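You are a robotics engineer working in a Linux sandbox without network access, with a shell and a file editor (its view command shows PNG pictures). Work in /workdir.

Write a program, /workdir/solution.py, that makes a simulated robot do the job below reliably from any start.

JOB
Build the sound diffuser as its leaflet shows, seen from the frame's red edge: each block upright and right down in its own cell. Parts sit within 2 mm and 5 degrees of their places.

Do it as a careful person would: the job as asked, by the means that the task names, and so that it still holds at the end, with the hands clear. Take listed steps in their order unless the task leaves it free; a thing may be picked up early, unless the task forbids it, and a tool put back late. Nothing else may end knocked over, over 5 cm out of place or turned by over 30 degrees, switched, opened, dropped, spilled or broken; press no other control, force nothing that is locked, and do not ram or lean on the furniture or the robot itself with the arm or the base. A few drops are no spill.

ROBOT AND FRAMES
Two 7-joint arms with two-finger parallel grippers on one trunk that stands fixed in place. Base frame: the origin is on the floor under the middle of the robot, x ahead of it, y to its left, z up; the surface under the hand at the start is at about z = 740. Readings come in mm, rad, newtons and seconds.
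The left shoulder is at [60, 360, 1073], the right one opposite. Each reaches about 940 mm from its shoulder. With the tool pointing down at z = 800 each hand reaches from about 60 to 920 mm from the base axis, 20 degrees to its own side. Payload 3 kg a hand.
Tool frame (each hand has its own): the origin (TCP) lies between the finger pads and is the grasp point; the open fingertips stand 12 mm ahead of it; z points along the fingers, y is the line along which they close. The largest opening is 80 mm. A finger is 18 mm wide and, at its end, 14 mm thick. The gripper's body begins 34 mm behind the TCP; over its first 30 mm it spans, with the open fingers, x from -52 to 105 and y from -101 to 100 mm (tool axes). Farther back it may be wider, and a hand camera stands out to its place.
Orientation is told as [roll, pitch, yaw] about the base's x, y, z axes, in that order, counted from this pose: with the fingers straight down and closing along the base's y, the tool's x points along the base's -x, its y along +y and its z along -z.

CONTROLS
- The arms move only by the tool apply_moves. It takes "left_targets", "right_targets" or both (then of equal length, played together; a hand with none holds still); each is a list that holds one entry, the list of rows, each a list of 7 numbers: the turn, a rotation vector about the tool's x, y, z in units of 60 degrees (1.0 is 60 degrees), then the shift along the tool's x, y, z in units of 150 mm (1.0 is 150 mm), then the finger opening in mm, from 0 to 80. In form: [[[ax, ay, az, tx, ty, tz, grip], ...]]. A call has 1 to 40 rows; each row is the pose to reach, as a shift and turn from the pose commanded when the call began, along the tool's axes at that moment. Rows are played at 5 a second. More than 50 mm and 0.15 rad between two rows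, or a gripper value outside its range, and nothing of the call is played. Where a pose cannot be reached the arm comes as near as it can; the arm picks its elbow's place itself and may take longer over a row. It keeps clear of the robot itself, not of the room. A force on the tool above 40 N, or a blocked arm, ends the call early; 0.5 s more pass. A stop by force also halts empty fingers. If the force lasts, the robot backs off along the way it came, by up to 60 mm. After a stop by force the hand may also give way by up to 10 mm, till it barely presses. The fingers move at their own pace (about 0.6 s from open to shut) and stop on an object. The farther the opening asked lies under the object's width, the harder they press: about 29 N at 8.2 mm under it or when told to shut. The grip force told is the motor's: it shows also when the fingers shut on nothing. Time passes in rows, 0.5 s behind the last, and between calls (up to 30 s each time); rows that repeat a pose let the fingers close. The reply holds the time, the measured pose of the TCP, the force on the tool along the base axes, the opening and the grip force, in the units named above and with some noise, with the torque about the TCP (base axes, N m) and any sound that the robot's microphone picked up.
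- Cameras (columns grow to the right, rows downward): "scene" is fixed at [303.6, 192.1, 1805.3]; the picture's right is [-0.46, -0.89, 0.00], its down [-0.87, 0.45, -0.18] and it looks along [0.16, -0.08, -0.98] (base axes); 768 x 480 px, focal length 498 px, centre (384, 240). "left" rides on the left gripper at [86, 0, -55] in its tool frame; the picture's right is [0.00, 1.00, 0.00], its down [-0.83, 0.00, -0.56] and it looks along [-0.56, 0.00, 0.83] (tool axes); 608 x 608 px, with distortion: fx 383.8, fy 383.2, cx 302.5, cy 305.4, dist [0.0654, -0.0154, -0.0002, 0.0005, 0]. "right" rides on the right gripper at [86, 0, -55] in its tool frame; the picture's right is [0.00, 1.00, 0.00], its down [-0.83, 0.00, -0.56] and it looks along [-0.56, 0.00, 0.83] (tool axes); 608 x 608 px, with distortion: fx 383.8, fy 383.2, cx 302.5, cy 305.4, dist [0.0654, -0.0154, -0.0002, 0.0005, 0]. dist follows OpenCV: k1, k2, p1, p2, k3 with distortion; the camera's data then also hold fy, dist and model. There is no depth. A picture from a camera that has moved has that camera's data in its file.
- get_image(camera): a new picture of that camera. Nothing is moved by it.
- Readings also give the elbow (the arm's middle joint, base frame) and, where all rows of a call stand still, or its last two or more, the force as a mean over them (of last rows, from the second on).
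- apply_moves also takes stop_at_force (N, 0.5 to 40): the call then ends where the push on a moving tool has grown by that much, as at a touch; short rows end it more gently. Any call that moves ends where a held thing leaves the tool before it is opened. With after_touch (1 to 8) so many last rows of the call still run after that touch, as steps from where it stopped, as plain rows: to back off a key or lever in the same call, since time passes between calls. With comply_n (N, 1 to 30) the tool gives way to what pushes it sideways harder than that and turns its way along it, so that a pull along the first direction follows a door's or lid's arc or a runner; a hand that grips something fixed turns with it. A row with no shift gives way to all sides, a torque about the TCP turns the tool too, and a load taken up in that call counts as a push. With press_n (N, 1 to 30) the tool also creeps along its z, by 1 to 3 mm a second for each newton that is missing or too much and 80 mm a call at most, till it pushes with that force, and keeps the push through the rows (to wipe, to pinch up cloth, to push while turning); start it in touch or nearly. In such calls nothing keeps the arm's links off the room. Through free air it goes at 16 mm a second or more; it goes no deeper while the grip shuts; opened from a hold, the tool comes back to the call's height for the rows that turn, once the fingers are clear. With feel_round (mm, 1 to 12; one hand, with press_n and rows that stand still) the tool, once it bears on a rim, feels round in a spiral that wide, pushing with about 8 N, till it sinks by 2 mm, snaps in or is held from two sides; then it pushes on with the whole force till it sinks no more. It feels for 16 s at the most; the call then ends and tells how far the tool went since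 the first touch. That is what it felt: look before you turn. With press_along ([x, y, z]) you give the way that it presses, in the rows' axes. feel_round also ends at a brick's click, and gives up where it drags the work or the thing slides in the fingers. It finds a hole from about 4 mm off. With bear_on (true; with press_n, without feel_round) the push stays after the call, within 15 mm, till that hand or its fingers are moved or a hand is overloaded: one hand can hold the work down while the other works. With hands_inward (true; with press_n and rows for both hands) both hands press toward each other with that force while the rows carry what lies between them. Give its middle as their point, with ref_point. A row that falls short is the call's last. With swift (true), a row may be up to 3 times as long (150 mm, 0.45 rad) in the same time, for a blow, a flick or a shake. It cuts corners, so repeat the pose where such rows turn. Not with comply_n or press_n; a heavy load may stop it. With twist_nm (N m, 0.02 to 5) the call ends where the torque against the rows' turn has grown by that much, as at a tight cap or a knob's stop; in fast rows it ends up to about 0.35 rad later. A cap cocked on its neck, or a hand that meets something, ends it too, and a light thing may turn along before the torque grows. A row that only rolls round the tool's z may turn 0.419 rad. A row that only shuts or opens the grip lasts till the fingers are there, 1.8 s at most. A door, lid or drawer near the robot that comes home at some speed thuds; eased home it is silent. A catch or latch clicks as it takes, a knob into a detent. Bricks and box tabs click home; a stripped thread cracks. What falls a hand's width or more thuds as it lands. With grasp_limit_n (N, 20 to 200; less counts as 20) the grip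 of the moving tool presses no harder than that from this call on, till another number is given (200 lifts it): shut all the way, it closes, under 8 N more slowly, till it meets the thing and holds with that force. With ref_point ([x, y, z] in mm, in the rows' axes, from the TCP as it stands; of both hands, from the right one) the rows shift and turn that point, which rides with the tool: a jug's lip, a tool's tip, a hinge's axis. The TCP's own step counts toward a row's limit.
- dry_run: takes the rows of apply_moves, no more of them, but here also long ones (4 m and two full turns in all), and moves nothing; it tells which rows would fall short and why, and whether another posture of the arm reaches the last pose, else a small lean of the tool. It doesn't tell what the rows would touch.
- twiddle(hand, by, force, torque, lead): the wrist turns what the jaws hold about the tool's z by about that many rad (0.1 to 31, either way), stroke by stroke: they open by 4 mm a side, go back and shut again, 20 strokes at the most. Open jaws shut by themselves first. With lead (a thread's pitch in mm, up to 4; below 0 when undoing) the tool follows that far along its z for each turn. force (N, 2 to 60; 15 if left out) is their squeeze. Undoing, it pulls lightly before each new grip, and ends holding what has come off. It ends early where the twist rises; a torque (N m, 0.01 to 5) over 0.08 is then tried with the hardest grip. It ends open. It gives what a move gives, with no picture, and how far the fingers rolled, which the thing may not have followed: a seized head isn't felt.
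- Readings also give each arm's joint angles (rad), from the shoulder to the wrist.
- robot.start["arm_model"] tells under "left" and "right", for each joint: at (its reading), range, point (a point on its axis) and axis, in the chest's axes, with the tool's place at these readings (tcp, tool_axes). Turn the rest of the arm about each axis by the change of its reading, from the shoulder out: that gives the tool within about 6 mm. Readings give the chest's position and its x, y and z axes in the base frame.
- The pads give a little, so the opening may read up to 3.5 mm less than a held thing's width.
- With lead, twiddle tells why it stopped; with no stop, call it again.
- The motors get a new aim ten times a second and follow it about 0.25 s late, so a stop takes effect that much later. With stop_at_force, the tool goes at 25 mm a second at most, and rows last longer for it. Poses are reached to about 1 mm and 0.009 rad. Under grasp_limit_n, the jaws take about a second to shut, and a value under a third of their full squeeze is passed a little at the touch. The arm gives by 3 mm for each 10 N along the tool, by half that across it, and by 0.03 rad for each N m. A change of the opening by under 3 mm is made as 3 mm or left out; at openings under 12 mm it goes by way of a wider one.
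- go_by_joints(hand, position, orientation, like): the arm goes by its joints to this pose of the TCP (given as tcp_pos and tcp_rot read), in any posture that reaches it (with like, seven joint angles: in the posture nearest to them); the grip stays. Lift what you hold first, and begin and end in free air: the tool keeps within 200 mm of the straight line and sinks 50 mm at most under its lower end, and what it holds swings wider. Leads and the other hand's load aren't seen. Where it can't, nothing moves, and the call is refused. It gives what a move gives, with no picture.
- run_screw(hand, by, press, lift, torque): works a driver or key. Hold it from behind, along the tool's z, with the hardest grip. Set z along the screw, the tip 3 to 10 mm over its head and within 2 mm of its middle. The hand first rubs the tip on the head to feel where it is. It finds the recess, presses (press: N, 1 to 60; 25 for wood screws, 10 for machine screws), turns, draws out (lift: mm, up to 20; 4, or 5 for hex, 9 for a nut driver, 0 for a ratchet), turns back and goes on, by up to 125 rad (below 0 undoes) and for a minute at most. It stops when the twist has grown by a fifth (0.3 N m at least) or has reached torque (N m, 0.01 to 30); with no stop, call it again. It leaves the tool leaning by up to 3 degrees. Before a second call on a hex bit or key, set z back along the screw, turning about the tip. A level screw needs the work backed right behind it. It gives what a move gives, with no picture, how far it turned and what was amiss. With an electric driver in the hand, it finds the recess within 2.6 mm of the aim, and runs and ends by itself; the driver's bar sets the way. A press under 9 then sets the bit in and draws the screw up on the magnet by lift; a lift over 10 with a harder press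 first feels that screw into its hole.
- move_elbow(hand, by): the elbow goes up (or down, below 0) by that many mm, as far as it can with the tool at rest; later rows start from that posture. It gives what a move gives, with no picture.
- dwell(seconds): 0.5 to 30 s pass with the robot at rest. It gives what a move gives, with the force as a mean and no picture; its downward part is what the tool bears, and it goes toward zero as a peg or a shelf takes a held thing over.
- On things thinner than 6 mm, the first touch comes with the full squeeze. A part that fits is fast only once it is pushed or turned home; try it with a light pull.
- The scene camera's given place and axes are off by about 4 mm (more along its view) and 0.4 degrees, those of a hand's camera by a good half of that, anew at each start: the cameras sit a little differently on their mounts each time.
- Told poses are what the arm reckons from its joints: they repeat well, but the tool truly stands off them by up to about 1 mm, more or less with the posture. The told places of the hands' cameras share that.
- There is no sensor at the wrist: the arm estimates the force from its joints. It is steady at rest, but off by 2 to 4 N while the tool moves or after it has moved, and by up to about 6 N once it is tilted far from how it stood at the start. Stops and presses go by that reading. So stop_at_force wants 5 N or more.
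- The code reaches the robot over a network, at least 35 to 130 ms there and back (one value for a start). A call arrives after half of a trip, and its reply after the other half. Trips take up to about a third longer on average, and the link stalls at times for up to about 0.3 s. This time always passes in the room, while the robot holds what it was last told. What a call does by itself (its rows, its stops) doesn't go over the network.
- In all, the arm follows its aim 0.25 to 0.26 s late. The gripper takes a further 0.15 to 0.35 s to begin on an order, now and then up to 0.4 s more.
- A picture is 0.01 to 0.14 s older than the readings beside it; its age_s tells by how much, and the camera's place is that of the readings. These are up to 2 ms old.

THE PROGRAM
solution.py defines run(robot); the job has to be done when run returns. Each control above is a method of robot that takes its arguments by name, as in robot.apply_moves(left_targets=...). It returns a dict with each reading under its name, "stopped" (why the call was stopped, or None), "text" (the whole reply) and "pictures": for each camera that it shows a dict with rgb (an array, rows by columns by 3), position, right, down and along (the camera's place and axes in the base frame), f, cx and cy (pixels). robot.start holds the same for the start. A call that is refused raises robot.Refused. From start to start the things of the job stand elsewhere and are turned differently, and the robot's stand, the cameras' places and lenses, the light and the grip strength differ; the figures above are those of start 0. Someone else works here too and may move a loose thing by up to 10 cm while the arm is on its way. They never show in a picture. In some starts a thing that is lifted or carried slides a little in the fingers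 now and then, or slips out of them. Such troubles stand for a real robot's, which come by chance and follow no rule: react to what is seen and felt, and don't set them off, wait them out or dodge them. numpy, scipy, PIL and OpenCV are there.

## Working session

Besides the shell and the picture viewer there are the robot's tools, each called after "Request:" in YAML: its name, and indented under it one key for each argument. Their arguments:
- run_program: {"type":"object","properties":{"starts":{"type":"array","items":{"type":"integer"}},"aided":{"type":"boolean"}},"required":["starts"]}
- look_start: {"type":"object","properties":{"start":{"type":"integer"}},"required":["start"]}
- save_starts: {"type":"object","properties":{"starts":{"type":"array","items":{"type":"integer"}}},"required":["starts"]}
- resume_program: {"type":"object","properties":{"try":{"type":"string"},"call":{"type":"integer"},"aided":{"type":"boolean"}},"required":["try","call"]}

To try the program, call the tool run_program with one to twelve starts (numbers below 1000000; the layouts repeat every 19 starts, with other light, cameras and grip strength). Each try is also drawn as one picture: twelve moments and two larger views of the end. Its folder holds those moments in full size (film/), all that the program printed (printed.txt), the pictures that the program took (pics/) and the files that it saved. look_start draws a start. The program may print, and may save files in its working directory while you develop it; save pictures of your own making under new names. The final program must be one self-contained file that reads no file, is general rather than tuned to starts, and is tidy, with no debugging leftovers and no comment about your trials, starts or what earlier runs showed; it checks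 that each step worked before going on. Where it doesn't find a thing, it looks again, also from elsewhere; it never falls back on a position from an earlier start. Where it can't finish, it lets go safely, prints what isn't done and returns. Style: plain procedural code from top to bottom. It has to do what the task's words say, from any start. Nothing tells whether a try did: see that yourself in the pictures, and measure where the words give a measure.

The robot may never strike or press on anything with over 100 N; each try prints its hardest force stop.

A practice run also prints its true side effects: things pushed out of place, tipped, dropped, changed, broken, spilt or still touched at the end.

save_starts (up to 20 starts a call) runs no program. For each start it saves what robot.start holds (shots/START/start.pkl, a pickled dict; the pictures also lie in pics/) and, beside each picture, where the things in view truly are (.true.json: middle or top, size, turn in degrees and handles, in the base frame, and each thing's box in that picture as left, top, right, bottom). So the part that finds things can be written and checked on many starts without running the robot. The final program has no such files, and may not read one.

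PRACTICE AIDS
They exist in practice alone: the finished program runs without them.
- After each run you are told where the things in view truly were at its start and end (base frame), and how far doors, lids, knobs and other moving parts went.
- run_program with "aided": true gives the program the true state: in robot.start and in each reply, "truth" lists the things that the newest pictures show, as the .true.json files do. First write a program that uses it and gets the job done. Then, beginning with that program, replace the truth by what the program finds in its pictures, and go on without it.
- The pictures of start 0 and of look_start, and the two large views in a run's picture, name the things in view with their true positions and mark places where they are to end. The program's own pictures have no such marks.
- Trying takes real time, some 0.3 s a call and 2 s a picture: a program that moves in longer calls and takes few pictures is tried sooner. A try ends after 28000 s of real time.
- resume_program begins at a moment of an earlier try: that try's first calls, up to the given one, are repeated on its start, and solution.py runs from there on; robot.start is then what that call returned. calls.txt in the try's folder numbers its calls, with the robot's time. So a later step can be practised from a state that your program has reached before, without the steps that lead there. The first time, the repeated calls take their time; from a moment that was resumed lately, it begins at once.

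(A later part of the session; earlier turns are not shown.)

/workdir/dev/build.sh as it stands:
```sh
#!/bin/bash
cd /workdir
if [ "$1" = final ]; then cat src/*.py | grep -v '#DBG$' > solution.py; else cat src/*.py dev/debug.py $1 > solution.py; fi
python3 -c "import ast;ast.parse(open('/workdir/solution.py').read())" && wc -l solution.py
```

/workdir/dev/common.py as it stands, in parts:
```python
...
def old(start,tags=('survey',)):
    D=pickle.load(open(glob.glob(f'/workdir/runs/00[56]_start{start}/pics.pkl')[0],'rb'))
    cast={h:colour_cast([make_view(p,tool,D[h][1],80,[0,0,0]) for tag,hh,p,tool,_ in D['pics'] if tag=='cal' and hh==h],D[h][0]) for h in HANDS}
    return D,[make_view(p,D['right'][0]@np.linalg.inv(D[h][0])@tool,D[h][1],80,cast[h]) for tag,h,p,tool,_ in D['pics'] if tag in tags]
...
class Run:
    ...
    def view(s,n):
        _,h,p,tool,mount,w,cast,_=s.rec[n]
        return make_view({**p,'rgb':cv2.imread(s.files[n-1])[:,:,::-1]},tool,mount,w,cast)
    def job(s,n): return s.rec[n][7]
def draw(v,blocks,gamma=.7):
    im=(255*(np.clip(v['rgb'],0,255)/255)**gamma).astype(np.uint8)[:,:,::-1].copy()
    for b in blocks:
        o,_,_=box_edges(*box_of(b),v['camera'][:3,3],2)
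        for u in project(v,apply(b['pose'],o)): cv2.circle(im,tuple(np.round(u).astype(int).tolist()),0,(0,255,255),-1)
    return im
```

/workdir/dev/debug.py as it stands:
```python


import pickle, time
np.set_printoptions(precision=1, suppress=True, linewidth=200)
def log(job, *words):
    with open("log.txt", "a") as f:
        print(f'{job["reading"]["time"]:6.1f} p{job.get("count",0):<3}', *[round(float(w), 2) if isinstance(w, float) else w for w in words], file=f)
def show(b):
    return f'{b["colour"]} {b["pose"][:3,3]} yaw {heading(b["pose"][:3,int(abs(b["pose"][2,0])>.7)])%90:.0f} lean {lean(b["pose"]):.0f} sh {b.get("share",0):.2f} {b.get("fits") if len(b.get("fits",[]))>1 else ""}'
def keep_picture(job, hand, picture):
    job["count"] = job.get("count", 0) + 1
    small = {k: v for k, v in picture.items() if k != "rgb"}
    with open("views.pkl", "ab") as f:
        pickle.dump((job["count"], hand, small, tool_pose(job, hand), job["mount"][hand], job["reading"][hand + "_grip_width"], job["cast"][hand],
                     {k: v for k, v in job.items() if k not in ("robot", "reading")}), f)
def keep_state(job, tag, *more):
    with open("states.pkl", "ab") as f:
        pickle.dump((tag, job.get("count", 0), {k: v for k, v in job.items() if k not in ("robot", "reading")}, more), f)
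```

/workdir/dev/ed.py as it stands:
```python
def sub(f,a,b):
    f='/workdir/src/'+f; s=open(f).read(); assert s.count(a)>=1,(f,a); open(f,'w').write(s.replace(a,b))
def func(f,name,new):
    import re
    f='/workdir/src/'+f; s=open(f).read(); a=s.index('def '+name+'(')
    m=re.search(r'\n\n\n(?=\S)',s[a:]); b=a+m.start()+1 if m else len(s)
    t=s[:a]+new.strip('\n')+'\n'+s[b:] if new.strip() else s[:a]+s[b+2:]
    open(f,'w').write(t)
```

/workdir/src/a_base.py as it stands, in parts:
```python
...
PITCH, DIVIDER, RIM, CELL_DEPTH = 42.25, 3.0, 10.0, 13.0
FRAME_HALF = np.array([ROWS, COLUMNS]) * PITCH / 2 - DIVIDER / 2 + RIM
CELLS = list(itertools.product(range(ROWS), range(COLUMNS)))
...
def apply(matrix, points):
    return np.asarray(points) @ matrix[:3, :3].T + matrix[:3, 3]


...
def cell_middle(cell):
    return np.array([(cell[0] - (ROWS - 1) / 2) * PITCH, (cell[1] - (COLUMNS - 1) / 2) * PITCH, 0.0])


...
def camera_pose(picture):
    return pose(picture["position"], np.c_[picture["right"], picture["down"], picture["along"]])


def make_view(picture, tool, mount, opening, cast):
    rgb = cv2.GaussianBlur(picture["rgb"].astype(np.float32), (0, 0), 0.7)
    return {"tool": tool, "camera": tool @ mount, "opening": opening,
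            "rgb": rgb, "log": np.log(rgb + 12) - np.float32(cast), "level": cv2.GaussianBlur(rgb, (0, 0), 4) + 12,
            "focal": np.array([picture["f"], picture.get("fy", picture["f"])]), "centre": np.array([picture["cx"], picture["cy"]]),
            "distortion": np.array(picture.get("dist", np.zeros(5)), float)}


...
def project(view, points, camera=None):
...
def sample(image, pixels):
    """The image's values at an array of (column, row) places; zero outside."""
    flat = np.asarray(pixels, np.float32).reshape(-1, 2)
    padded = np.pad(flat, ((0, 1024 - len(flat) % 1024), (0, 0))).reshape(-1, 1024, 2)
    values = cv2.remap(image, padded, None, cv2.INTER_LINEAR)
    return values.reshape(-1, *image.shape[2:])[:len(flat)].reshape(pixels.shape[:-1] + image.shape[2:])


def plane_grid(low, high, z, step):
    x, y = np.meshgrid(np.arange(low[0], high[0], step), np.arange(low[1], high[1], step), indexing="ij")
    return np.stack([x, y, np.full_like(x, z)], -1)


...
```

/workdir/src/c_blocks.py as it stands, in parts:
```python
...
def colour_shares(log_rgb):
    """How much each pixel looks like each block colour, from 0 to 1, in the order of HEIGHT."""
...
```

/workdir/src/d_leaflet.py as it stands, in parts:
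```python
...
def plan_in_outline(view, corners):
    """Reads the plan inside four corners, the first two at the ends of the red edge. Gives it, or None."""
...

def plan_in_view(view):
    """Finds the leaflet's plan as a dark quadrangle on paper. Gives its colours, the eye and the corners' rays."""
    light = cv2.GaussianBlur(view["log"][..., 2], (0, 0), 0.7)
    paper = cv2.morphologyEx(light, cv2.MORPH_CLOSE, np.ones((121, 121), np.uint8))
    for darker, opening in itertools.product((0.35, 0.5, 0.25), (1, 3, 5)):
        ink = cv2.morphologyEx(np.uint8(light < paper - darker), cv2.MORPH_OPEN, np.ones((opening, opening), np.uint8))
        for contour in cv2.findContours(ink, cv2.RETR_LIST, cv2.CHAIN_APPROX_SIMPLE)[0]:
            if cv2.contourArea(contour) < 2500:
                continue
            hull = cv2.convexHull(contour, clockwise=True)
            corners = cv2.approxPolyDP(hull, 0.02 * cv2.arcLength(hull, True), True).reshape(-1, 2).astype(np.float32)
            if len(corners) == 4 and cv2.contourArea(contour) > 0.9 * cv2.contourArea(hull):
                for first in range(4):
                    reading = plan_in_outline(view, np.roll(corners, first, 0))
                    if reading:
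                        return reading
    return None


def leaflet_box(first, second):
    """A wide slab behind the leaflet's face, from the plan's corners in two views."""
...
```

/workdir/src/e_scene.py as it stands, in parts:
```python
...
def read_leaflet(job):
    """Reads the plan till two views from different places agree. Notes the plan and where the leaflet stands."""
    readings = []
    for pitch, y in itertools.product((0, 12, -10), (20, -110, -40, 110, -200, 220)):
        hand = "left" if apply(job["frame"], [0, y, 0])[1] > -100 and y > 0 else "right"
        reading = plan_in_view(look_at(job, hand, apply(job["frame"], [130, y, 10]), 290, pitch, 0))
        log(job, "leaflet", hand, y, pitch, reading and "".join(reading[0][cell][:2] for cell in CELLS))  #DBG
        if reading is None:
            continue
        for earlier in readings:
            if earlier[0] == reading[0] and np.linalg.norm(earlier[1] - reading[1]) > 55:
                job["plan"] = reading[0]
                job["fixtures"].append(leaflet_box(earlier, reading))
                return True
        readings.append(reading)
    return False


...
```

```bash
cd /workdir/dev && python3 - <<'E'
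from common import *
R=Run('012_start3')
ims=[cv2.resize(draw(R.view(n),[]),None,fx=.55,fy=.55,interpolation=cv2.INTER_AREA) for n in range(10,18)]
cv2.imwrite('../tmp/a.png',np.vstack([np.hstack(ims[:4]),np.hstack(ims[4:])]))
E
```

```text
(no output)
```

View /workdir/tmp/a.png

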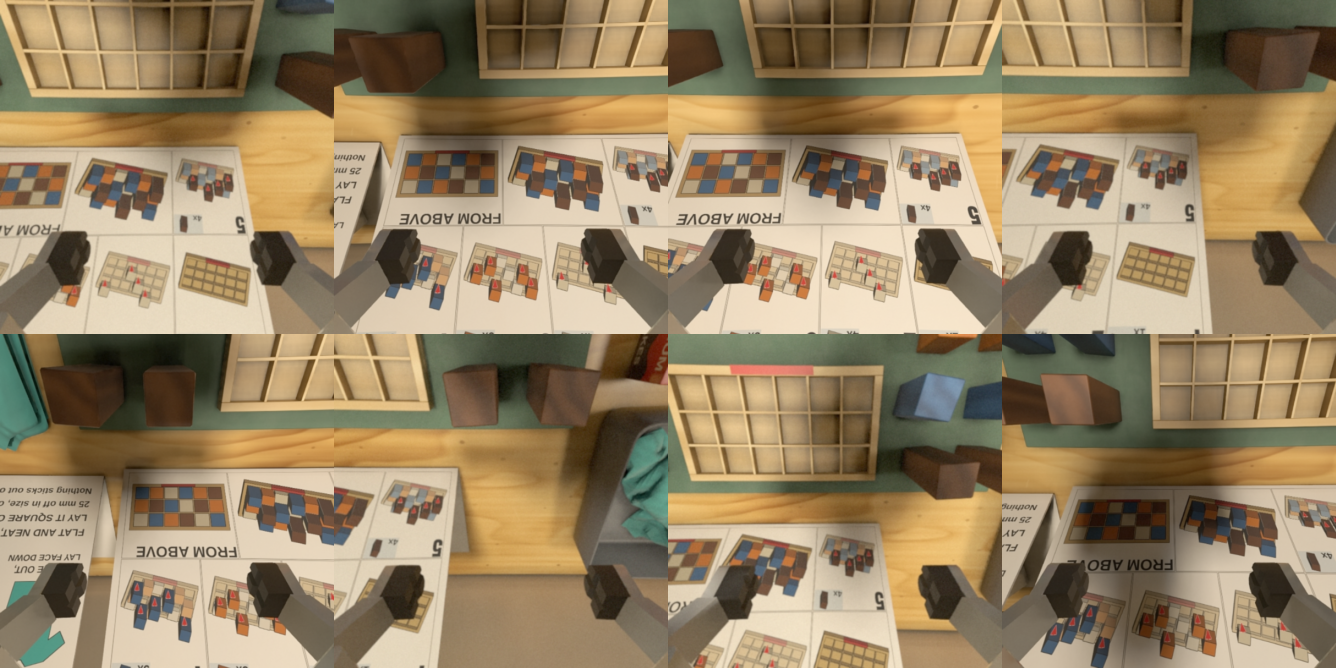

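```bash
cd /workdir/dev && python3 - <<'E'
from common import *
import common
R=Run('012_start3')
orig=common.plan_in_outline
def spy(view,corners):
    own = FRAME_HALF * [[-1, 1], [-1, -1], [1, -1], [1, 1]]
    flat = cv2.undistortPoints(((corners - view["centre"]) / view["focal"])[:, None], np.eye(3), view["distortion"])[:, 0]
    H = cv2.getPerspectiveTransform(np.float32(own), np.float32(flat))
    def colours(points):
        rays = np.c_[points[:, :2], np.ones(len(points))] @ H.T
        return sample(view["log"], project(view, 100 * rays / rays[:, 2:], np.eye(4)))
    strip = colours(np.array([[RIM / 2 - FRAME_HALF[0], y] for y in range(-35, 36, 5)]))
    red=np.median(strip[:,0]-strip[:,1])
    if red>.25 and not seen:
        seen.append(1)
        patch = plane_grid((-11, -11), (12, 12), 0.0, 5.5).reshape(-1, 3)
        print(corners.tolist(),red)
        for cell in CELLS[:6]+CELLS[12:]:
            c=colours(cell_middle(cell)+patch); m=np.median(c,0); print('  ',cell,m-m[1],m.max().round(2),colour_shares(c).mean(0))
    return orig(view,corners)
common.plan_in_outline=spy
for n in (11,14):
    seen=[]; print(n,plan_in_view(R.view(n)) is not None)
E
```

```text
[[276.0, 52.0], [279.0, 126.0], [337.0, 126.0], [343.0, 52.0]] 0.33447647
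   (0, 0) [ 0.22  0.   -0.35] 4.25 [1. 0. 0. 0.]
   (0, 1) [ 0.28  0.   -0.46] 4.2 [0.28 0.   0.   0.  ]
   (0, 2) [ 0.31  0.   -0.54] 4.18 [0. 0. 0. 0.]
   (0, 3) [ 0.32  0.   -0.6 ] 4.21 [0. 0. 0. 0.]
   (0, 4) [ 0.33  0.   -0.6 ] 4.17 [0. 0. 0. 0.]
   (0, 5) [ 0.31  0.   -0.56] 4.0 [0. 0. 0. 0.]
   (2, 0) [ 0.19  0.   -0.3 ] 4.36 [1. 0. 0. 0.]
   (2, 1) [ 0.23  0.   -0.37] 4.34 [0.96 0.   0.   0.  ]
   (2, 2) [ 0.3   0.   -0.47] 4.06 [0.07 0.   0.   0.  ]
   (2, 3) [ 0.34  0.   -0.63] 4.0 [0. 0. 0. 0.]
   (2, 4) [ 0.35  0.   -0.61] 3.94 [0. 0. 0. 0.]
   (2, 5) [ 0.33  0.   -0.54] 3.82 [0.   0.   0.   0.09]
11 False
[[607.0, 243.0], [607.0, 137.0], [403.0, 142.0], [402.0, 244.0]] 0.37733126
   (0, 0) [-0.14  0.   -0.28] 4.69 [0. 0. 0. 0.]
   (0, 1) [-0.14  0.   -0.29] 4.74 [0.01 0.   0.   0.  ]
   (0, 2) [ 0.36  0.   -0.74] 5.36 [0. 0. 0. 0.]
   (0, 3) [ 0.4   0.   -0.75] 5.32 [0. 0. 0. 0.]
   (0, 4) [ 0.4   0.   -0.76] 5.3 [0. 0. 0. 0.]
   (0, 5) [ 0.42  0.   -0.76] 5.22 [0. 0. 0. 0.]
   (2, 0) [-0.14  0.   -0.27] 4.62 [0. 0. 0. 0.]
   (2, 1) [-0.13  0.   -0.28] 4.69 [0. 0. 0. 0.]
   (2, 2) [ 0.33  0.   -0.69] 5.34 [0. 0. 0. 0.]
   (2, 3) [ 0.34  0.   -0.7 ] 5.41 [0. 0. 0. 0.]
   (2, 4) [ 0.41  0.   -0.74] 5.27 [0. 0. 0. 0.]
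   (2, 5) [ 0.34  0.   -0.71] 5.32 [0. 0. 0. 0.]
14 False
```

```bash
cd /workdir/dev && python3 - <<'E'
from ed import *
func('d_leaflet.py','plan_in_view','''
def plan_in_view(view):
    """Finds the leaflet's plan as a coloured or dark quadrangle on paper. Gives its colours, the eye and the corners' rays."""
    smooth = cv2.GaussianBlur(view["log"], (0, 0), 0.7)
    warm = smooth[..., 0] - smooth[..., 2]
    dark = cv2.morphologyEx(smooth[..., 2], cv2.MORPH_BLACKHAT, np.ones((121, 121), np.uint8))
    for ink, opening in itertools.product((warm > 0.55, warm > 0.45, warm > 0.65, dark > 0.35, dark > 0.5, dark > 0.7), (1, 3)):
        ink = cv2.morphologyEx(np.uint8(ink), cv2.MORPH_OPEN, np.ones((opening, opening), np.uint8))
        for contour in cv2.findContours(ink, cv2.RETR_LIST, cv2.CHAIN_APPROX_SIMPLE)[0]:
            if cv2.contourArea(contour) < 2500:
                continue
            hull = cv2.convexHull(contour, clockwise=True)
            corners = cv2.approxPolyDP(hull, 0.02 * cv2.arcLength(hull, True), True).reshape(-1, 2).astype(np.float32)
            if len(corners) == 4 and cv2.contourArea(contour) > 0.9 * cv2.contourArea(hull):
                for first in range(4):
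                    reading = plan_in_outline(view, np.roll(corners, first, 0))
                    if reading:
                        return reading
    return None
''')
sub('e_scene.py','''    for pitch, y in itertools.product((0, 12, -10), (20, -110, -40, 110, -200, 220)):
        hand = "left" if apply(job["frame"], [0, y, 0])[1] > -100 and y > 0 else "right"
''','''    for pitch, y in itertools.product((0, 10, -8), (-110, -30, -190, 50, 130, 220)):
        hand = "left" if apply(job["frame"], [0, y, 0])[1] > 30 else "right"
''')
E
python3 - <<'E'
from common import *
S='blorwhblorbrorbrblwhbrorwhblorbrwhbl'
def r(v):
    x=plan_in_view(v); return '-' if not x else 'Y' if ''.join(x[0][c][:2] for c in CELLS)==S else 'WRONG'
for name,ns in (('012_start3',range(10,18)),('012_start5',(10,11)),('011*',(10,11))):
    R=Run(name); print(name,[r(R.view(n)) for n in ns])
for st in (0,1,9,13,7):
    D,V=old(st,('cal','leaf')); print(st,[r(v) for v in V])
o=[]
for i in range(19):
    d=pickle.load(open(f'../shots/{i}/start.pkl','rb')); p=d['pictures']['right']
    o.append(r(make_view(p,camera_pose(p),np.eye(4),80,[0,0,.05])))
print(o)
E
cd .. && dev/build.sh
```

```text
012_start3 ['-', 'Y', 'Y', '-', 'Y', '-', '-', 'Y']
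012_start5 ['Y', 'Y']
011* ['Y', 'Y']
0 ['Y', '-', '-', 'Y', 'Y', 'Y', '-', '-', 'Y']
1 ['Y', '-', 'Y', '-', 'Y', '-', '-', '-', '-']
9 ['-', '-', 'Y', '-', 'Y', '-', '-', '-', '-']
13 ['-', '-', 'Y', '-', 'Y', '-', 'Y', '-', '-']
7 ['-', '-', 'Y', '-', 'Y', '-', 'Y', '-', '-']
['Y', 'Y', 'Y', 'Y', 'Y', 'Y', 'Y', 'Y', 'Y', 'Y', 'Y', 'Y', 'Y', 'Y', 'Y', '-', 'Y', 'Y', 'Y']
1196 solution.py
```

Request:
run_program:
  starts: [0,5]

```text
start 0: the program ran to its end; ended at 301 s after 172 calls; force stops 0; side effects: none; picture: runs/013_start0/film.png
truly, at the start (base frame, mm): white diffuser block middle [392.0, 38.0, 768.0], turned 67.0 degrees; white diffuser block middle [366.0, -120.0, 768.0], turned -175.0 degrees; white diffuser block middle [301.0, 287.0, 759.0], turned 81.0 degrees; white diffuser block middle [386.0, -228.0, 768.0], turned -90.0 degrees; orange diffuser block middle [386.0, 168.0, 782.0], turned -87.0 degrees; orange diffuser block middle [386.0, -302.0, 782.0], turned -93.0 degrees; orange diffuser block middle [461.0, 242.0, 782.0], turned -90.0 degrees; orange diffuser block middle [462.0, -205.0, 782.0], turned 127.0 degrees; orange diffuser block middle [461.0, 168.0, 782.0], turned -94.0 degrees; blue diffuser block middle [461.0, -302.0, 796.0], turned -90.0 degrees; blue diffuser block middle [536.0, 242.0, 796.0], turned -87.0 degrees; blue diffuser block middle [536.0, -228.0, 796.0], turned -94.0 degrees; blue diffuser block middle [536.0, 168.0, 796.0], turned -90.0 degrees; blue diffuser block middle [536.0, -302.0, 796.0], turned -87.0 degrees; brown diffuser block middle [611.0, 242.0, 810.0], turned -94.0 degrees; brown diffuser block middle [611.0, -228.0, 810.0], turned -90.0 degrees
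truly, at the end (base frame, mm): white diffuser block middle [566.0, -9.0, 777.0], turned 0.0 degrees; white diffuser block middle [524.0, -50.0, 777.0], turned -180.0 degrees; white diffuser block middle [301.0, 287.0, 759.0], turned 81.0 degrees; white diffuser block middle [608.0, -136.0, 777.0], turned -180.0 degrees; orange diffuser block middle [386.0, 168.0, 782.0], turned -87.0 degrees; orange diffuser block middle [386.0, -302.0, 782.0], turned -93.0 degrees; orange diffuser block middle [461.0, 242.0, 782.0], turned -90.0 degrees; orange diffuser block middle [462.0, -205.0, 782.0], turned 127.0 degrees; orange diffuser block middle [461.0, 168.0, 782.0], turned -94.0 degrees; blue diffuser block middle [461.0, -302.0, 796.0], turned -90.0 degrees; blue diffuser block middle [536.0, 242.0, 796.0], turned -87.0 degrees; blue diffuser block middle [536.0, -228.0, 796.0], turned -94.0 degrees; blue diffuser block middle [536.0, 168.0, 796.0], turned -90.0 degrees; blue diffuser block middle [536.0, -302.0, 796.0], turned -87.0 degrees; brown diffuser block middle [611.0, 242.0, 810.0], turned -94.0 degrees; brown diffuser block middle [611.0, -228.0, 810.0], turned -90.0 degrees
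Not finished: no white block was found that a hand can take and set in. Cells still to fill, as (row from the red edge, column from the right): [(0, 0), (0, 1), (0, 3), (0, 4), (0, 5), (1, 0), (1, 1), (1, 2), (1, 4), (1, 5), (2, 1), (2, 2), (2, 3), (2, 4), (2, 5)]

start 5: the program ran to its end; ended at 551 s after 377 calls; force stops 0; side effects: none; picture: runs/013_start5/film.png
truly, at the start (base frame, mm): white diffuser block middle [392.0, -123.0, 768.0], turned -65.0 degrees; white diffuser block middle [410.0, -239.0, 768.0], turned -128.0 degrees; white diffuser block middle [386.0, 92.0, 768.0], turned -93.0 degrees; white diffuser block middle [393.0, -352.0, 768.0], turned 48.0 degrees; orange diffuser block middle [386.0, 18.0, 782.0], turned -87.0 degrees; orange diffuser block middle [386.0, -452.0, 782.0], turned -94.0 degrees; orange diffuser block middle [461.0, 92.0, 782.0], turned -90.0 degrees; orange diffuser block middle [459.0, -356.0, 782.0], turned 75.0 degrees; orange diffuser block middle [461.0, 18.0, 782.0], turned -94.0 degrees; blue diffuser block middle [461.0, -452.0, 796.0], turned -90.0 degrees; blue diffuser block middle [536.0, 92.0, 796.0], turned -87.0 degrees; blue diffuser block middle [536.0, -378.0, 796.0], turned -94.0 degrees; blue diffuser block middle [536.0, 18.0, 796.0], turned -90.0 degrees; blue diffuser block middle [536.0, -452.0, 796.0], turned -87.0 degrees; brown diffuser block middle [611.0, 92.0, 810.0], turned -94.0 degrees; brown diffuser block middle [611.0, -378.0, 810.0], turned -90.0 degrees
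truly, at the end (base frame, mm): white diffuser block middle [566.0, -159.0, 777.0], turned -90.0 degrees; white diffuser block middle [524.0, -201.0, 777.0], turned -90.0 degrees; white diffuser block middle [609.0, -117.0, 777.0], turned -90.0 degrees; white diffuser block middle [609.0, -285.0, 777.0], turned 0.0 degrees; orange diffuser block middle [566.0, -286.0, 791.0], turned -180.0 degrees; orange diffuser block middle [567.0, -74.0, 791.0], turned 0.0 degrees; orange diffuser block middle [524.0, -243.0, 791.0], turned 90.0 degrees; orange diffuser block middle [524.0, -117.0, 791.0], turned -90.0 degrees; blue diffuser block middle [609.0, -244.0, 805.0], turned -90.0 degrees; blue diffuser block middle [609.0, -75.0, 805.0], turned -90.0 degrees; blue diffuser block middle [567.0, -201.0, 805.0], turned -90.0 degrees; blue diffuser block middle [524.0, -159.0, 805.0], turned -90.0 degrees; blue diffuser block middle [524.0, -285.0, 805.0], turned -90.0 degrees; brown diffuser block middle [524.0, -74.0, 819.0], turned -90.0 degrees; brown diffuser block middle [609.0, -159.0, 819.0], turned -90.0 degrees; brown diffuser block middle [566.0, -117.0, 819.0], turned -91.0 degrees
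The diffuser is built.
```

```bash
cd /workdir && ls && ls runs | tail -8 && wc -l src/*.py && cut -c1-200 runs/013_start0/log.txt | tail -60
```

```text
dev
pics
runs
shots
solution.py
src
start0
tmp
008_start2
009_start13
010_start13
011_start13
012_start3
012_start5
013_start0
013_start5
  357 src/a_base.py
   89 src/b_frame.py
  129 src/c_blocks.py
   55 src/d_leaflet.py
  222 src/e_scene.py
  126 src/f_plan.py
  156 src/g_act.py
   44 src/h_run.py
 1178 total
  38.8 p11  leaflet right -30 0 blorwhblorbrorbrblwhbrorwhblorbrwhbl
  58.3 p17  mat (np.float64(-230.0), np.float64(-318.0), np.float64(318.0))
  58.3 p17    found orange [ 461.3 -204.5  782.4] yaw 37 lean 0 sh 0.98  False
  58.3 p17    found brown [ 610.1 -227.8  810.4] yaw 1 lean 0 sh 0.96  False
  58.3 p17    found blue [ 535.1 -301.4  796.4] yaw 3 lean 0 sh 0.95  False
  58.3 p17    found brown [ 610.  -301.6  810.4] yaw 86 lean 0 sh 0.94  False
  58.3 p17    found brown [610.3 242.1 810.4] yaw 87 lean 0 sh 0.92  False
  58.3 p17    found blue [ 535.2 -227.6  796.4] yaw 86 lean 0 sh 0.92  False
  58.3 p17    found orange [460.5 242.5 779.7] yaw 0 lean 0 sh 0.91  False
  58.3 p17    found orange [ 385.  -301.3  782.4] yaw 86 lean 0 sh 0.91  False
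  58.3 p17    found blue [536.1 242.4 793.9] yaw 3 lean 0 sh 0.90  False
  58.3 p17    found orange [385.4 168.4 782.4] yaw 4 lean 0 sh 0.89  False
  58.3 p17    found blue [535.3 168.2 796.4] yaw 1 lean 0 sh 0.88  False
  58.3 p17    found orange [460.3 168.3 782.4] yaw 87 lean 0 sh 0.86  False
  58.3 p17    found brown [604.2 155.3 810.4] yaw 36 lean 0 sh 0.84  False
  58.3 p17    found white [ 385.  -227.1  768.4] yaw 89 lean 0 sh 0.83 [0.83, 0.75, 0.69] False
  58.3 p17    found blue [ 460.2 -301.4  796.4] yaw 0 lean 0 sh 0.82  False
  58.3 p17    found white [ 365.6 -119.3  768.4] yaw 5 lean 0 sh 0.82 [0.82, 0.62, 0.67] False
  58.3 p17    found white [391.4  38.2 768.4] yaw 68 lean 0 sh 0.79 [0.79, 0.63, 0.64] False
  58.3 p17  survey 6 {'white': 1, 'orange': 0, 'blue': 0, 'brown': 0}
  87.3 p25  survey 14 {'white': 1, 'orange': 0, 'blue': 0, 'brown': 0}
 119.2 p33  survey 22 {'white': 1, 'orange': 0, 'blue': 0, 'brown': 0}
 119.2 p33  TRANSFER right white [ 365.6 -119.3  768.4] yaw 5 lean 0 sh 0.86 [0.86, 0.65, 0.66] grasp [ 0.  0. 11.] yaw 5 tilt 0 to (0, 2) 0
 133.4 p34    look white [ 365.2 -119.5  768.4] yaw 4 lean 0 sh 0.98 [0.98, 0.57, 0.72] [-0.4 -0.2 -0. ]
 139.4 p35    look white [ 365.7 -119.5  768.4] yaw 5 lean 0 sh 0.86 [0.86, 0.67, 0.46] [0.5 0.  0. ]
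 141.3 p35    grip 37.4 29.1
 144.7 p36    hold 1.0  1.0 0 0 [-0.6 -0.  -0. ] [ 0.  -0.9 -0. ]
 147.9 p37    hold 0.97  1.0 0 0 [-0.   0.1  0. ] [ 0.  -0.3 -0. ]
 147.9 p37    frame 0.92 [ 0.1 -0.   0.2] (0, 0)
 149.5 p37      line up [-0.1 -0.3  0. ]
 151.9 p37  move ended right stopped in row 9 (right hand): the force on the tool changed by as much as  [0.5 0.5 4.8] 0.29
 151.9 p37    down [ 0.5  0.5 -0.2] [-0.5, 0.8, 0.4]
 154.5 p38    look white [523.7 -49.7 777.4] yaw 0 lean 0 sh 0.92  [0.2 1.  0. ]
 154.5 p38  TRANSFER right white [391.5  38.1 768.4] yaw 67 lean 0 sh 0.80 [0.8, 0.56, 0.63] grasp [ 0.  0. 11.] yaw 67 tilt 0 to (1, 3) 0
 157.7 p39    look white [391.9  37.9 768.4] yaw 67 lean 0 sh 1.00 [1.0, 0.57, 0.8] [ 0.4 -0.2  0. ]
 163.7 p40    look white [391.8  37.9 768.4] yaw 67 lean 0 sh 1.00 [1.0, 0.69, 0.5] [-0.1 -0.   0. ]
 165.5 p40    grip 37.4 29.4
 169.2 p41    hold 0.86  0.95 0 0 [-0.8  0.1 -0. ] [ 0.1 -0.9 -0. ]
 173.4 p42    hold 0.95  0.97 0 0 [-0.1  0.3 -0. ] [-0.1 -0.5 -0. ]
 173.4 p42    frame 0.85 [-0.1 -0.   0.5] (0, 0)
 175.0 p42      line up [0.4 0.3 0. ]
 177.5 p42  move ended right stopped in row 9 (right hand): the force on the tool changed by as much as  [ 0.4 -0.1  4. ] 0.25
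 177.5 p42    down [ 0.4 -0.2 -1. ] [-0.5, 0.4, 1.7]
 179.9 p43    look white [565.6  -9.  777.4] yaw 0 lean 0 sh 0.94  [-0.2 -0.5  0. ]
 183.8 p43  TRANSFER left white [ 385.4 -227.1  768.4] yaw 90 lean 0 sh 0.89 [0.89, 0.67, 0.68] grasp [ 0.  0. 16.] yaw 0 tilt 0 to (2, 0) -90
 188.3 p44    look white [ 385.7 -228.   768.4] yaw 90 lean 0 sh 1.00 [1.0, 0.74, 0.57] [ 0.3 -0.8  0. ]
 194.1 p45    look white [ 386.2 -228.   768.4] yaw 0 lean 0 sh 0.90 [0.9, 0.47, 0.74] [ 0.5 -0.  -0. ]
 196.0 p45    grip 37.4 28.4
 200.8 p46    hold 0.38 SLID 0.83 -6 0 [-3.1 -0.1 -1.4] [ 0.1  0.  -0.1]
 204.1 p47    hold 1.0  1.0 0 0 [-0.2  0.  -0. ] [ 0.   0.5 -0. ]
 204.1 p47    frame 0.99 [0.3 0.  0.1] (0, 0)
 205.7 p47      line up [2.4 1.  0. ]
 207.3 p47      line up [0.2 0.5 0. ]
 208.9 p47      line up [0.4 0.2 0. ]
 211.2 p47  move ended left stopped in row 9 (left hand): the force on the tool changed by as much as w [-1.8 -0.8  5.1] 0.39
 211.2 p47    down [0.2 0.4 0.1] [1.0, -1.1, -0.3]
 213.7 p48    look white [ 608.5 -134.8  777.4] yaw 0 lean 0 sh 0.86  [0.6 0.5 0. ]
 229.6 p54  survey 6 {'white': 1, 'orange': 0, 'blue': 0, 'brown': 0}
 257.4 p62  survey 14 {'white': 1, 'orange': 0, 'blue': 0, 'brown': 0}
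 287.8 p70  survey 22 {'white': 1, 'orange': 0, 'blue': 0, 'brown': 0}
```

```bash
cd /workdir && cat src/a_base.py
```

```text
"""Builds the sound diffuser: reads the leaflet's plan and sets each block into its cell.

Lengths are in mm. A pose is a 4 x 4 matrix in the base frame. A block's own z is its long axis.
The frame's own x points away from its red edge, and its origin is the middle of its top.
"""
import itertools

import cv2
import numpy as np
from scipy.spatial.transform import Rotation

# The parts. The colours stand in the order of the leaflet's steps.
HEIGHT = {"white": 36.0, "orange": 64.0, "blue": 92.0, "brown": 120.0}
SIDE, BEVEL = 38.0, 2.0
ROWS, COLUMNS = 3, 6
PITCH, DIVIDER, RIM, CELL_DEPTH = 42.25, 3.0, 10.0, 13.0
FRAME_HALF = np.array([ROWS, COLUMNS]) * PITCH / 2 - DIVIDER / 2 + RIM
CELLS = list(itertools.product(range(ROWS), range(COLUMNS)))
TABLE_Z, MAT_THICKNESS, FRAME_HEIGHT = 740.0, 10.0, 22.0

# The robot.
HANDS = {"right": -1, "left": 1}
TOOL_DOWN = np.diag([-1.0, 1.0, -1.0])
WRIST_BACK, WRIST_OFFSET, FULL_STRETCH = 207.0, 88.0, 700.0
OPEN, AJAR, SHUT = 80.0, 48.0, 0.0
TOUCH, CARRY_GAP = 8.0, 22.0
UP = np.array([0.0, 0.0, 1.0])
SEARCH_OFFSETS = [(0, 0), (0, 0), (-1.1, 0), (1.1, 0), (0, 1.1), (0, -1.1), (-1.4, 1.4), (-1.4, -1.4), (1.4, 1.4), (1.4, -1.4),
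                  (-2.3, 0), (2.3, 0)]


# ---------------------------------------------------------------- geometry

def pose(position=(0, 0, 0), rotation=np.eye(3)):
    matrix = np.eye(4)
    matrix[:3, :3], matrix[:3, 3] = rotation, position
    return matrix


def turn(axes, degrees):
    return Rotation.from_euler(axes, degrees, degrees=True).as_matrix()


def nudge(step):
    """The pose for a shift step[:3] and a rotation vector step[3:]."""
    return pose(step[:3], cv2.Rodrigues(np.array(step[3:], float))[0])


def shifted(matrix, offset):
    return pose(matrix[:3, 3] + offset, matrix[:3, :3])


def apply(matrix, points):
    return np.asarray(points) @ matrix[:3, :3].T + matrix[:3, 3]


def unit(vectors):
    return vectors / (np.linalg.norm(vectors, axis=-1, keepdims=True) + 1e-12)


def angle_between(first, second):
    return np.degrees(Rotation.from_matrix(first[:3, :3].T @ second[:3, :3]).magnitude())


def heading(vectors):
    return np.degrees(np.arctan2(vectors[..., 1], vectors[..., 0]))


def distance(first, second):
    return np.linalg.norm(first[..., :3, 3] - second[..., :3, 3], axis=-1)


def lowest(box):
    return box[0][2, 3] - np.abs(box[0][2, :3]) @ box[1]


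def highest(box):
    return box[0][2, 3] + np.abs(box[0][2, :3]) @ box[1]


def box_between(matrix, low, high):
    """A box, as its pose and half size, from two corners in the axes of matrix."""
    return matrix @ pose(np.add(low, high) / 2), np.abs(np.subtract(high, low)) / 2


def clearance(boxes, others):
    """The least gap between the two groups of boxes, taken along separating axes; below 0 they overlap."""
    if not others:
        return np.inf
    (poses, halves), (other_poses, other_halves) = (map(np.array, zip(*group)) for group in (boxes, others))
    relative = np.linalg.inv(poses)[:, None] @ other_poses
    theirs = relative[..., :3, :3].swapaxes(-1, -2)
    own = np.broadcast_to(np.eye(3), theirs.shape)
    crossed = np.cross(own[..., None, :], theirs[..., None, :, :]).reshape(len(boxes), -1, 9, 3)
    axes = unit(np.concatenate([own, theirs, crossed + 1e-6], -2))
    gaps = (np.abs(axes @ relative[..., :3, 3:]) - np.abs(axes) @ halves[:, None, :, None]
            - np.abs(axes @ relative[..., :3, :3]) @ other_halves[:, :, None])
    return gaps.max(-2).min()


def cell_middle(cell):
    return np.array([(cell[0] - (ROWS - 1) / 2) * PITCH, (cell[1] - (COLUMNS - 1) / 2) * PITCH, 0.0])


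def solve(residuals, x, robust_count, scale):
    """One Gauss-Newton step from x; the first robust_count residuals count less where they lie far out."""
    error = residuals(x)
    jacobian = np.stack([(residuals(x + 1e-4 * e) - error) / 1e-4 for e in np.eye(len(x))], 1)
    weight, step = np.ones(len(error)), np.zeros(len(x))
    for widening in (4, 2, 1, 1, 1):
        left = (error + jacobian @ step)[:robust_count]
        weight[:robust_count] = 1 / (1 + (left / (widening * scale)) ** 2)
        step = -np.linalg.solve(jacobian.T @ (jacobian * weight[:, None]), jacobian.T @ (weight * error))
    return x + step


# ---------------------------------------------------------------- moving

def tool_pose(job, hand):
    """The tool's pose as read, corrected so that both arms have the frame at the same place."""
    reading = job["reading"]
    rotation = Rotation.from_euler("xyz", reading[hand + "_tcp_rot"]).as_matrix() @ TOOL_DOWN
    return job["correction"][hand] @ pose(reading[hand + "_tcp_pos"], rotation)


def stretch(job, hand, tools):
    """How far the wrist has to be from the shoulder for these poses of the tool."""
    axis = tools[..., :3, 2]
    reach = tools[..., :3, 3] - WRIST_BACK * axis - job["shoulder"][hand]
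    return np.hypot(np.linalg.norm(np.cross(reach, axis), axis=-1) - WRIST_OFFSET, (reach * axis).sum(-1))


def yaw_of(tools):
    return (heading(tools[..., :3, 1]) + 90) % 360 - 180


def finger_boxes(tool, opening):
    """Each finger as three boxes that grow thicker from its tip to its root."""
    return [box_between(tool, (-x, side * (opening / 2 + inner), back), (x, side * (opening / 2 + outer), front))
            for side in (-1, 1)
            for x, inner, outer, back, front in ((9, 0, 14, -8, 12), (10, 0, 19, -14, -8), (10.5, 3, 27, -46, -14))]


def body_boxes(tool):
    """The gripper's body, the camera and the wrist."""
    parts = (((-52, -101, -110), (52, 101, -34)), ((52, -30, -110), (110, 30, -34)), ((-60, -60, -260), (60, 60, -110)))
    return [box_between(tool, low, high) for low, high in parts]


def way_up(tool):
    """The steepest direction in which the fingers slide along the faces of what is between them."""
    return unit(UP - tool[2, 1] * tool[:3, 1])


def hand_and_load(tool, opening, load):
    """All boxes that move with the tool; those of the load are given in the tool's axes."""
    return finger_boxes(tool, opening) + body_boxes(tool) + [(tool @ box, half) for box, half in load]


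def raised(tool, load, level):
    """The tool's pose, lifted till nothing of the hand and its load is under the level."""
    bottom = min(map(lowest, hand_and_load(tool, OPEN, load)))
    return shifted(tool, way_up(tool) * max(level - bottom, 0) / max(way_up(tool)[2], 0.5))


def free_level(job):
    """A level above all blocks, wherever they may stand."""
    return max([TABLE_Z + MAT_THICKNESS + max(HEIGHT.values())] + list(map(highest, other_boxes(job, job["held"])))) + CARRY_GAP


def route(job, start, goal, load):
    """Waypoints that rise from start and end above goal. The empty hand goes high, a load only as high as it must."""
    top = free_level(job)
    for level in [*np.arange(TABLE_Z + MAT_THICKNESS + CARRY_GAP + 5, top, 10.0), top] if load else [top]:
        first, last = raised(start, load, level), raised(goal, load, level)
        middle = pose((first[:3, 3] + last[:3, 3]) / 2, turn("z", (yaw_of(last) - yaw_of(first)) / 2) @ first[:3, :3])
        way = [first, raised(middle, load, level), last]
        if level == top or all(clearance(hand_and_load(tool, AJAR, load), other_boxes(job, job["held"]) + job["ground"]) > CARRY_GAP
                               for tool in [first] + steps_through(first, way[1:], 25.0)):
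            return way


def row_for(relative, grip):
    return [*map(float, Rotation.from_matrix(relative[:3, :3]).as_rotvec() / (np.pi / 3)),
            *map(float, relative[:3, 3] / 150), float(grip)]


def steps_through(start, goals, step):
    """Poses that lead from start through the goals along straight lines, in steps that a row can take."""
    steps = []
    for last, goal in zip([start] + goals, goals):
        shift = goal[:3, 3] - last[:3, 3]
        swing = Rotation.from_matrix(goal[:3, :3] @ last[:3, :3].T).as_rotvec()
        count = int(np.ceil(max(np.linalg.norm(shift) / step, np.linalg.norm(swing) / 0.13) - 1e-3))
        steps += [pose(last[:3, 3] + k / count * shift, Rotation.from_rotvec(k / count * swing).as_matrix() @ last[:3, :3])
                  for k in range(1, count + 1)]
    return steps + goals[-1:]


def move(job, hand, goals, step=40.0, **options):
    """Moves the tool through the goals. Tells whether it arrived without a stop."""
    steps = steps_through(job["aim"][hand], goals, step)
    for first in range(0, len(steps), 40):
        part = steps[first:first + 40]
        rows = [row_for(np.linalg.inv(job["aim"][hand]) @ goal, job["grip"][hand]) for goal in part]
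        job["reading"] = job["robot"].apply_moves(**{hand + "_targets": [rows]}, **options)
        tool = tool_pose(job, hand)
        if job["reading"]["stopped"] or distance(tool, part[-1]) > 4 or angle_between(tool, part[-1]) > 2:
            log(job, "move ended", hand, (job["reading"]["stopped"] or "")[:75], tool[:3, 3] - part[-1][:3, 3], angle_between(tool, part[-1]))  #DBG
            job["aim"][hand] = tool
            return False
        job["aim"][hand] = part[-1]
    return True


def set_grip(job, hand, opening):
    job["grip"][hand] = opening
    job["reading"] = job["robot"].apply_moves(**{hand + "_targets": [[row_for(np.eye(4), opening)]]})


def park(job, hand):
    rest = pose([330, HANDS[hand] * 450, 1090], TOOL_DOWN)
    if distance(job["aim"][hand], rest) > 30:
        move(job, hand, route(job, job["aim"][hand], rest, []))


def make_room_for(job, hand):
    for other in HANDS:
        if other != hand:
            park(job, other)


def travel(job, hand, goal, load):
    """Takes the hand and its load over the blocks to above the goal. Tells whether it arrived."""
    make_room_for(job, hand)
    return move(job, hand, route(job, job["aim"][hand], goal, load), 20.0 if load else 40.0)


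# ---------------------------------------------------------------- pictures

def camera_pose(picture):
    return pose(picture["position"], np.c_[picture["right"], picture["down"], picture["along"]])


def make_view(picture, tool, mount, opening, cast):
    rgb = cv2.GaussianBlur(picture["rgb"].astype(np.float32), (0, 0), 0.7)
    return {"tool": tool, "camera": tool @ mount, "opening": opening,
            "rgb": rgb, "log": np.log(rgb + 12) - np.float32(cast), "level": cv2.GaussianBlur(rgb, (0, 0), 4) + 12,
            "focal": np.array([picture["f"], picture.get("fy", picture["f"])]), "centre": np.array([picture["cx"], picture["cy"]]),
            "distortion": np.array(picture.get("dist", np.zeros(5)), float)}


def take_view(job, hand):
    picture = job["robot"].get_image(camera=hand)["pictures"][hand]
    keep_picture(job, hand, picture)  #DBG
    return make_view(picture, tool_pose(job, hand), job["mount"][hand], job["reading"][hand + "_grip_width"], job["cast"][hand])


def look_at(job, hand, target, away, pitch, yaw):
    """A view of the target from that far away, with the hand drawn in to the arm's reach."""
    rotation = turn("yz", [pitch, yaw]) @ TOOL_DOWN
    sight = turn("y", -23) @ UP
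    tool = pose(target - rotation @ (job["mount"][hand][:3, 3] + away * sight), rotation)
    while stretch(job, hand, tool) > FULL_STRETCH - 20:
        tool = shifted(tool, 10 * unit(job["shoulder"][hand] - tool[:3, 3]))
    job["grip"][hand] = OPEN
    travel(job, hand, tool, [])
    return take_view(job, hand)


def project(view, points, camera=None):
    camera = view["camera"] if camera is None else camera
    local = (points - camera[:3, 3]) @ camera[:3, :3]
    depth = np.maximum(local[..., 2], 1.0)
    x, y = np.clip(local[..., 0] / depth, -1.5, 1.5), np.clip(local[..., 1] / depth, -1.5, 1.5)
    k1, k2, p1, p2, k3 = view["distortion"]
    r2 = x * x + y * y
    gain = 1 + r2 * (k1 + r2 * (k2 + r2 * k3))
    return view["centre"] + view["focal"] * np.stack([x * gain + 2 * p1 * x * y + p2 * (r2 + 2 * x * x),
                                                      y * gain + 2 * p2 * x * y + p1 * (r2 + 2 * y * y)], -1)


def sample(image, pixels):
    """The image's values at an array of (column, row) places; zero outside."""
    flat = np.asarray(pixels, np.float32).reshape(-1, 2)
    padded = np.pad(flat, ((0, 1024 - len(flat) % 1024), (0, 0))).reshape(-1, 1024, 2)
    values = cv2.remap(image, padded, None, cv2.INTER_LINEAR)
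    return values.reshape(-1, *image.shape[2:])[:len(flat)].reshape(pixels.shape[:-1] + image.shape[2:])


def plane_grid(low, high, z, step):
    x, y = np.meshgrid(np.arange(low[0], high[0], step), np.arange(low[1], high[1], step), indexing="ij")
    return np.stack([x, y, np.full_like(x, z)], -1)


def hidden(view, points, boxes, margin=1.5):
    """Which points lie outside the picture, or behind the fingers or one of the boxes."""
    pixels = project(view, points)
    unseen = ((pixels < 4) | (pixels > np.array(view["rgb"].shape[1::-1]) - 5)).any(-1)
    fingers = [(box, half + 2.5) for box, half in finger_boxes(view["tool"], view["opening"])]
    for box, half in fingers + list(boxes):
        inverse = np.linalg.inv(box)
        eye = apply(inverse, view["camera"][:3, 3])
        ray = apply(inverse, points) - eye + 1e-9
        first, second = (-half - margin - eye) / ray, (half + margin - eye) / ray
        enter, leave = np.minimum(first, second).max(-1), np.maximum(first, second).min(-1)
        unseen |= (enter < leave) & (enter < 1) & (leave > 0)
    return unseen


def find_edges(view, points, along, reach, outward=None):
    """Looks across each model edge for the picture's edge: its pixel, its normal and its strength.

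    With outward given, only edges that grow darker that way count.
    """
    pixels = project(view, points)
    tangent = unit(project(view, points + along) - pixels)
    normal = tangent[:, ::-1] * [-1, 1]
    if outward is not None:
        normal *= np.sign(((project(view, points + outward) - pixels) * normal).sum(1))[:, None]
    offsets = np.arange(-reach - 1, reach + 1.1, 0.5)
    line = pixels[:, None] + offsets[None, :, None] * normal[:, None]
    profile = sum(sample(view["rgb"], line + k * tangent[:, None]) for k in (-3, -1.5, 0, 1.5, 3)) / 5
    slope = (profile[:, :-4] - profile[:, 4:]) / (sample(view["level"], line[:, 2:-2]) + 1)
    contrast = np.sqrt((slope ** 2).mean(-1)) if outward is None else slope[..., 0]
    before, middle, after = contrast[:, :-2], contrast[:, 1:-1], contrast[:, 2:]
    peaks = np.where((middle >= before) & (middle > after), middle, 0)
    nearness = 1 / (1 + (offsets[3:-3] / reach) ** 2)
    best = np.arange(len(points)), (np.minimum(peaks, 0.1 + 0.3 * peaks) * nearness).argmax(1)
    vertex = 0.25 * (before[best] - after[best]) / np.minimum(before[best] - 2 * middle[best] + after[best], -1e-6)
    return pixels + (offsets[3:-3][best[1]] + np.clip(vertex, -0.5, 0.5))[:, None] * normal, normal, peaks[best]


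def fit_edges(views, start, match, spread, reaches):
    """Fits a thing's pose to the edges that match(view, pose, reach) finds, looking less far each time.

    spread tells how far it may shift and turn along its own axes; several views may be a pixel or two off
    against each other. Gives the pose and the share of edges that fit.
    """
    spread = np.r_[spread, [0.5 if len(views) > 1 else 0.001] * (2 * len(views))]
    x = np.zeros(len(spread))

    def offset_views(x):
        return [{**view, "centre": view["centre"] + offset} for view, offset in zip(views, x[6:].reshape(-1, 2))]

    def residuals(x):
        placed = start @ nudge(x[:6])
        return np.concatenate([((project(view, apply(placed, own)) - pixels) * normals).sum(1)
                               for view, (own, pixels, normals, _) in zip(offset_views(x), matches)] + [x / spread])

    for reach in reaches:
        matches = [match(view, start @ nudge(x[:6]), reach) for view in offset_views(x)]
        count = sum(len(found[0]) for found in matches)
        x = solve(residuals, x, count, max(0.4, reach / 5))
    tolerance = 0.45 + 110 / min([distance(view["camera"], start) for view in views] + [400])
    share = (np.abs(residuals(x)[:count]) < tolerance).sum() / max(sum(found[3] for found in matches), 20)
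    return start @ nudge(x[:6]), share
```

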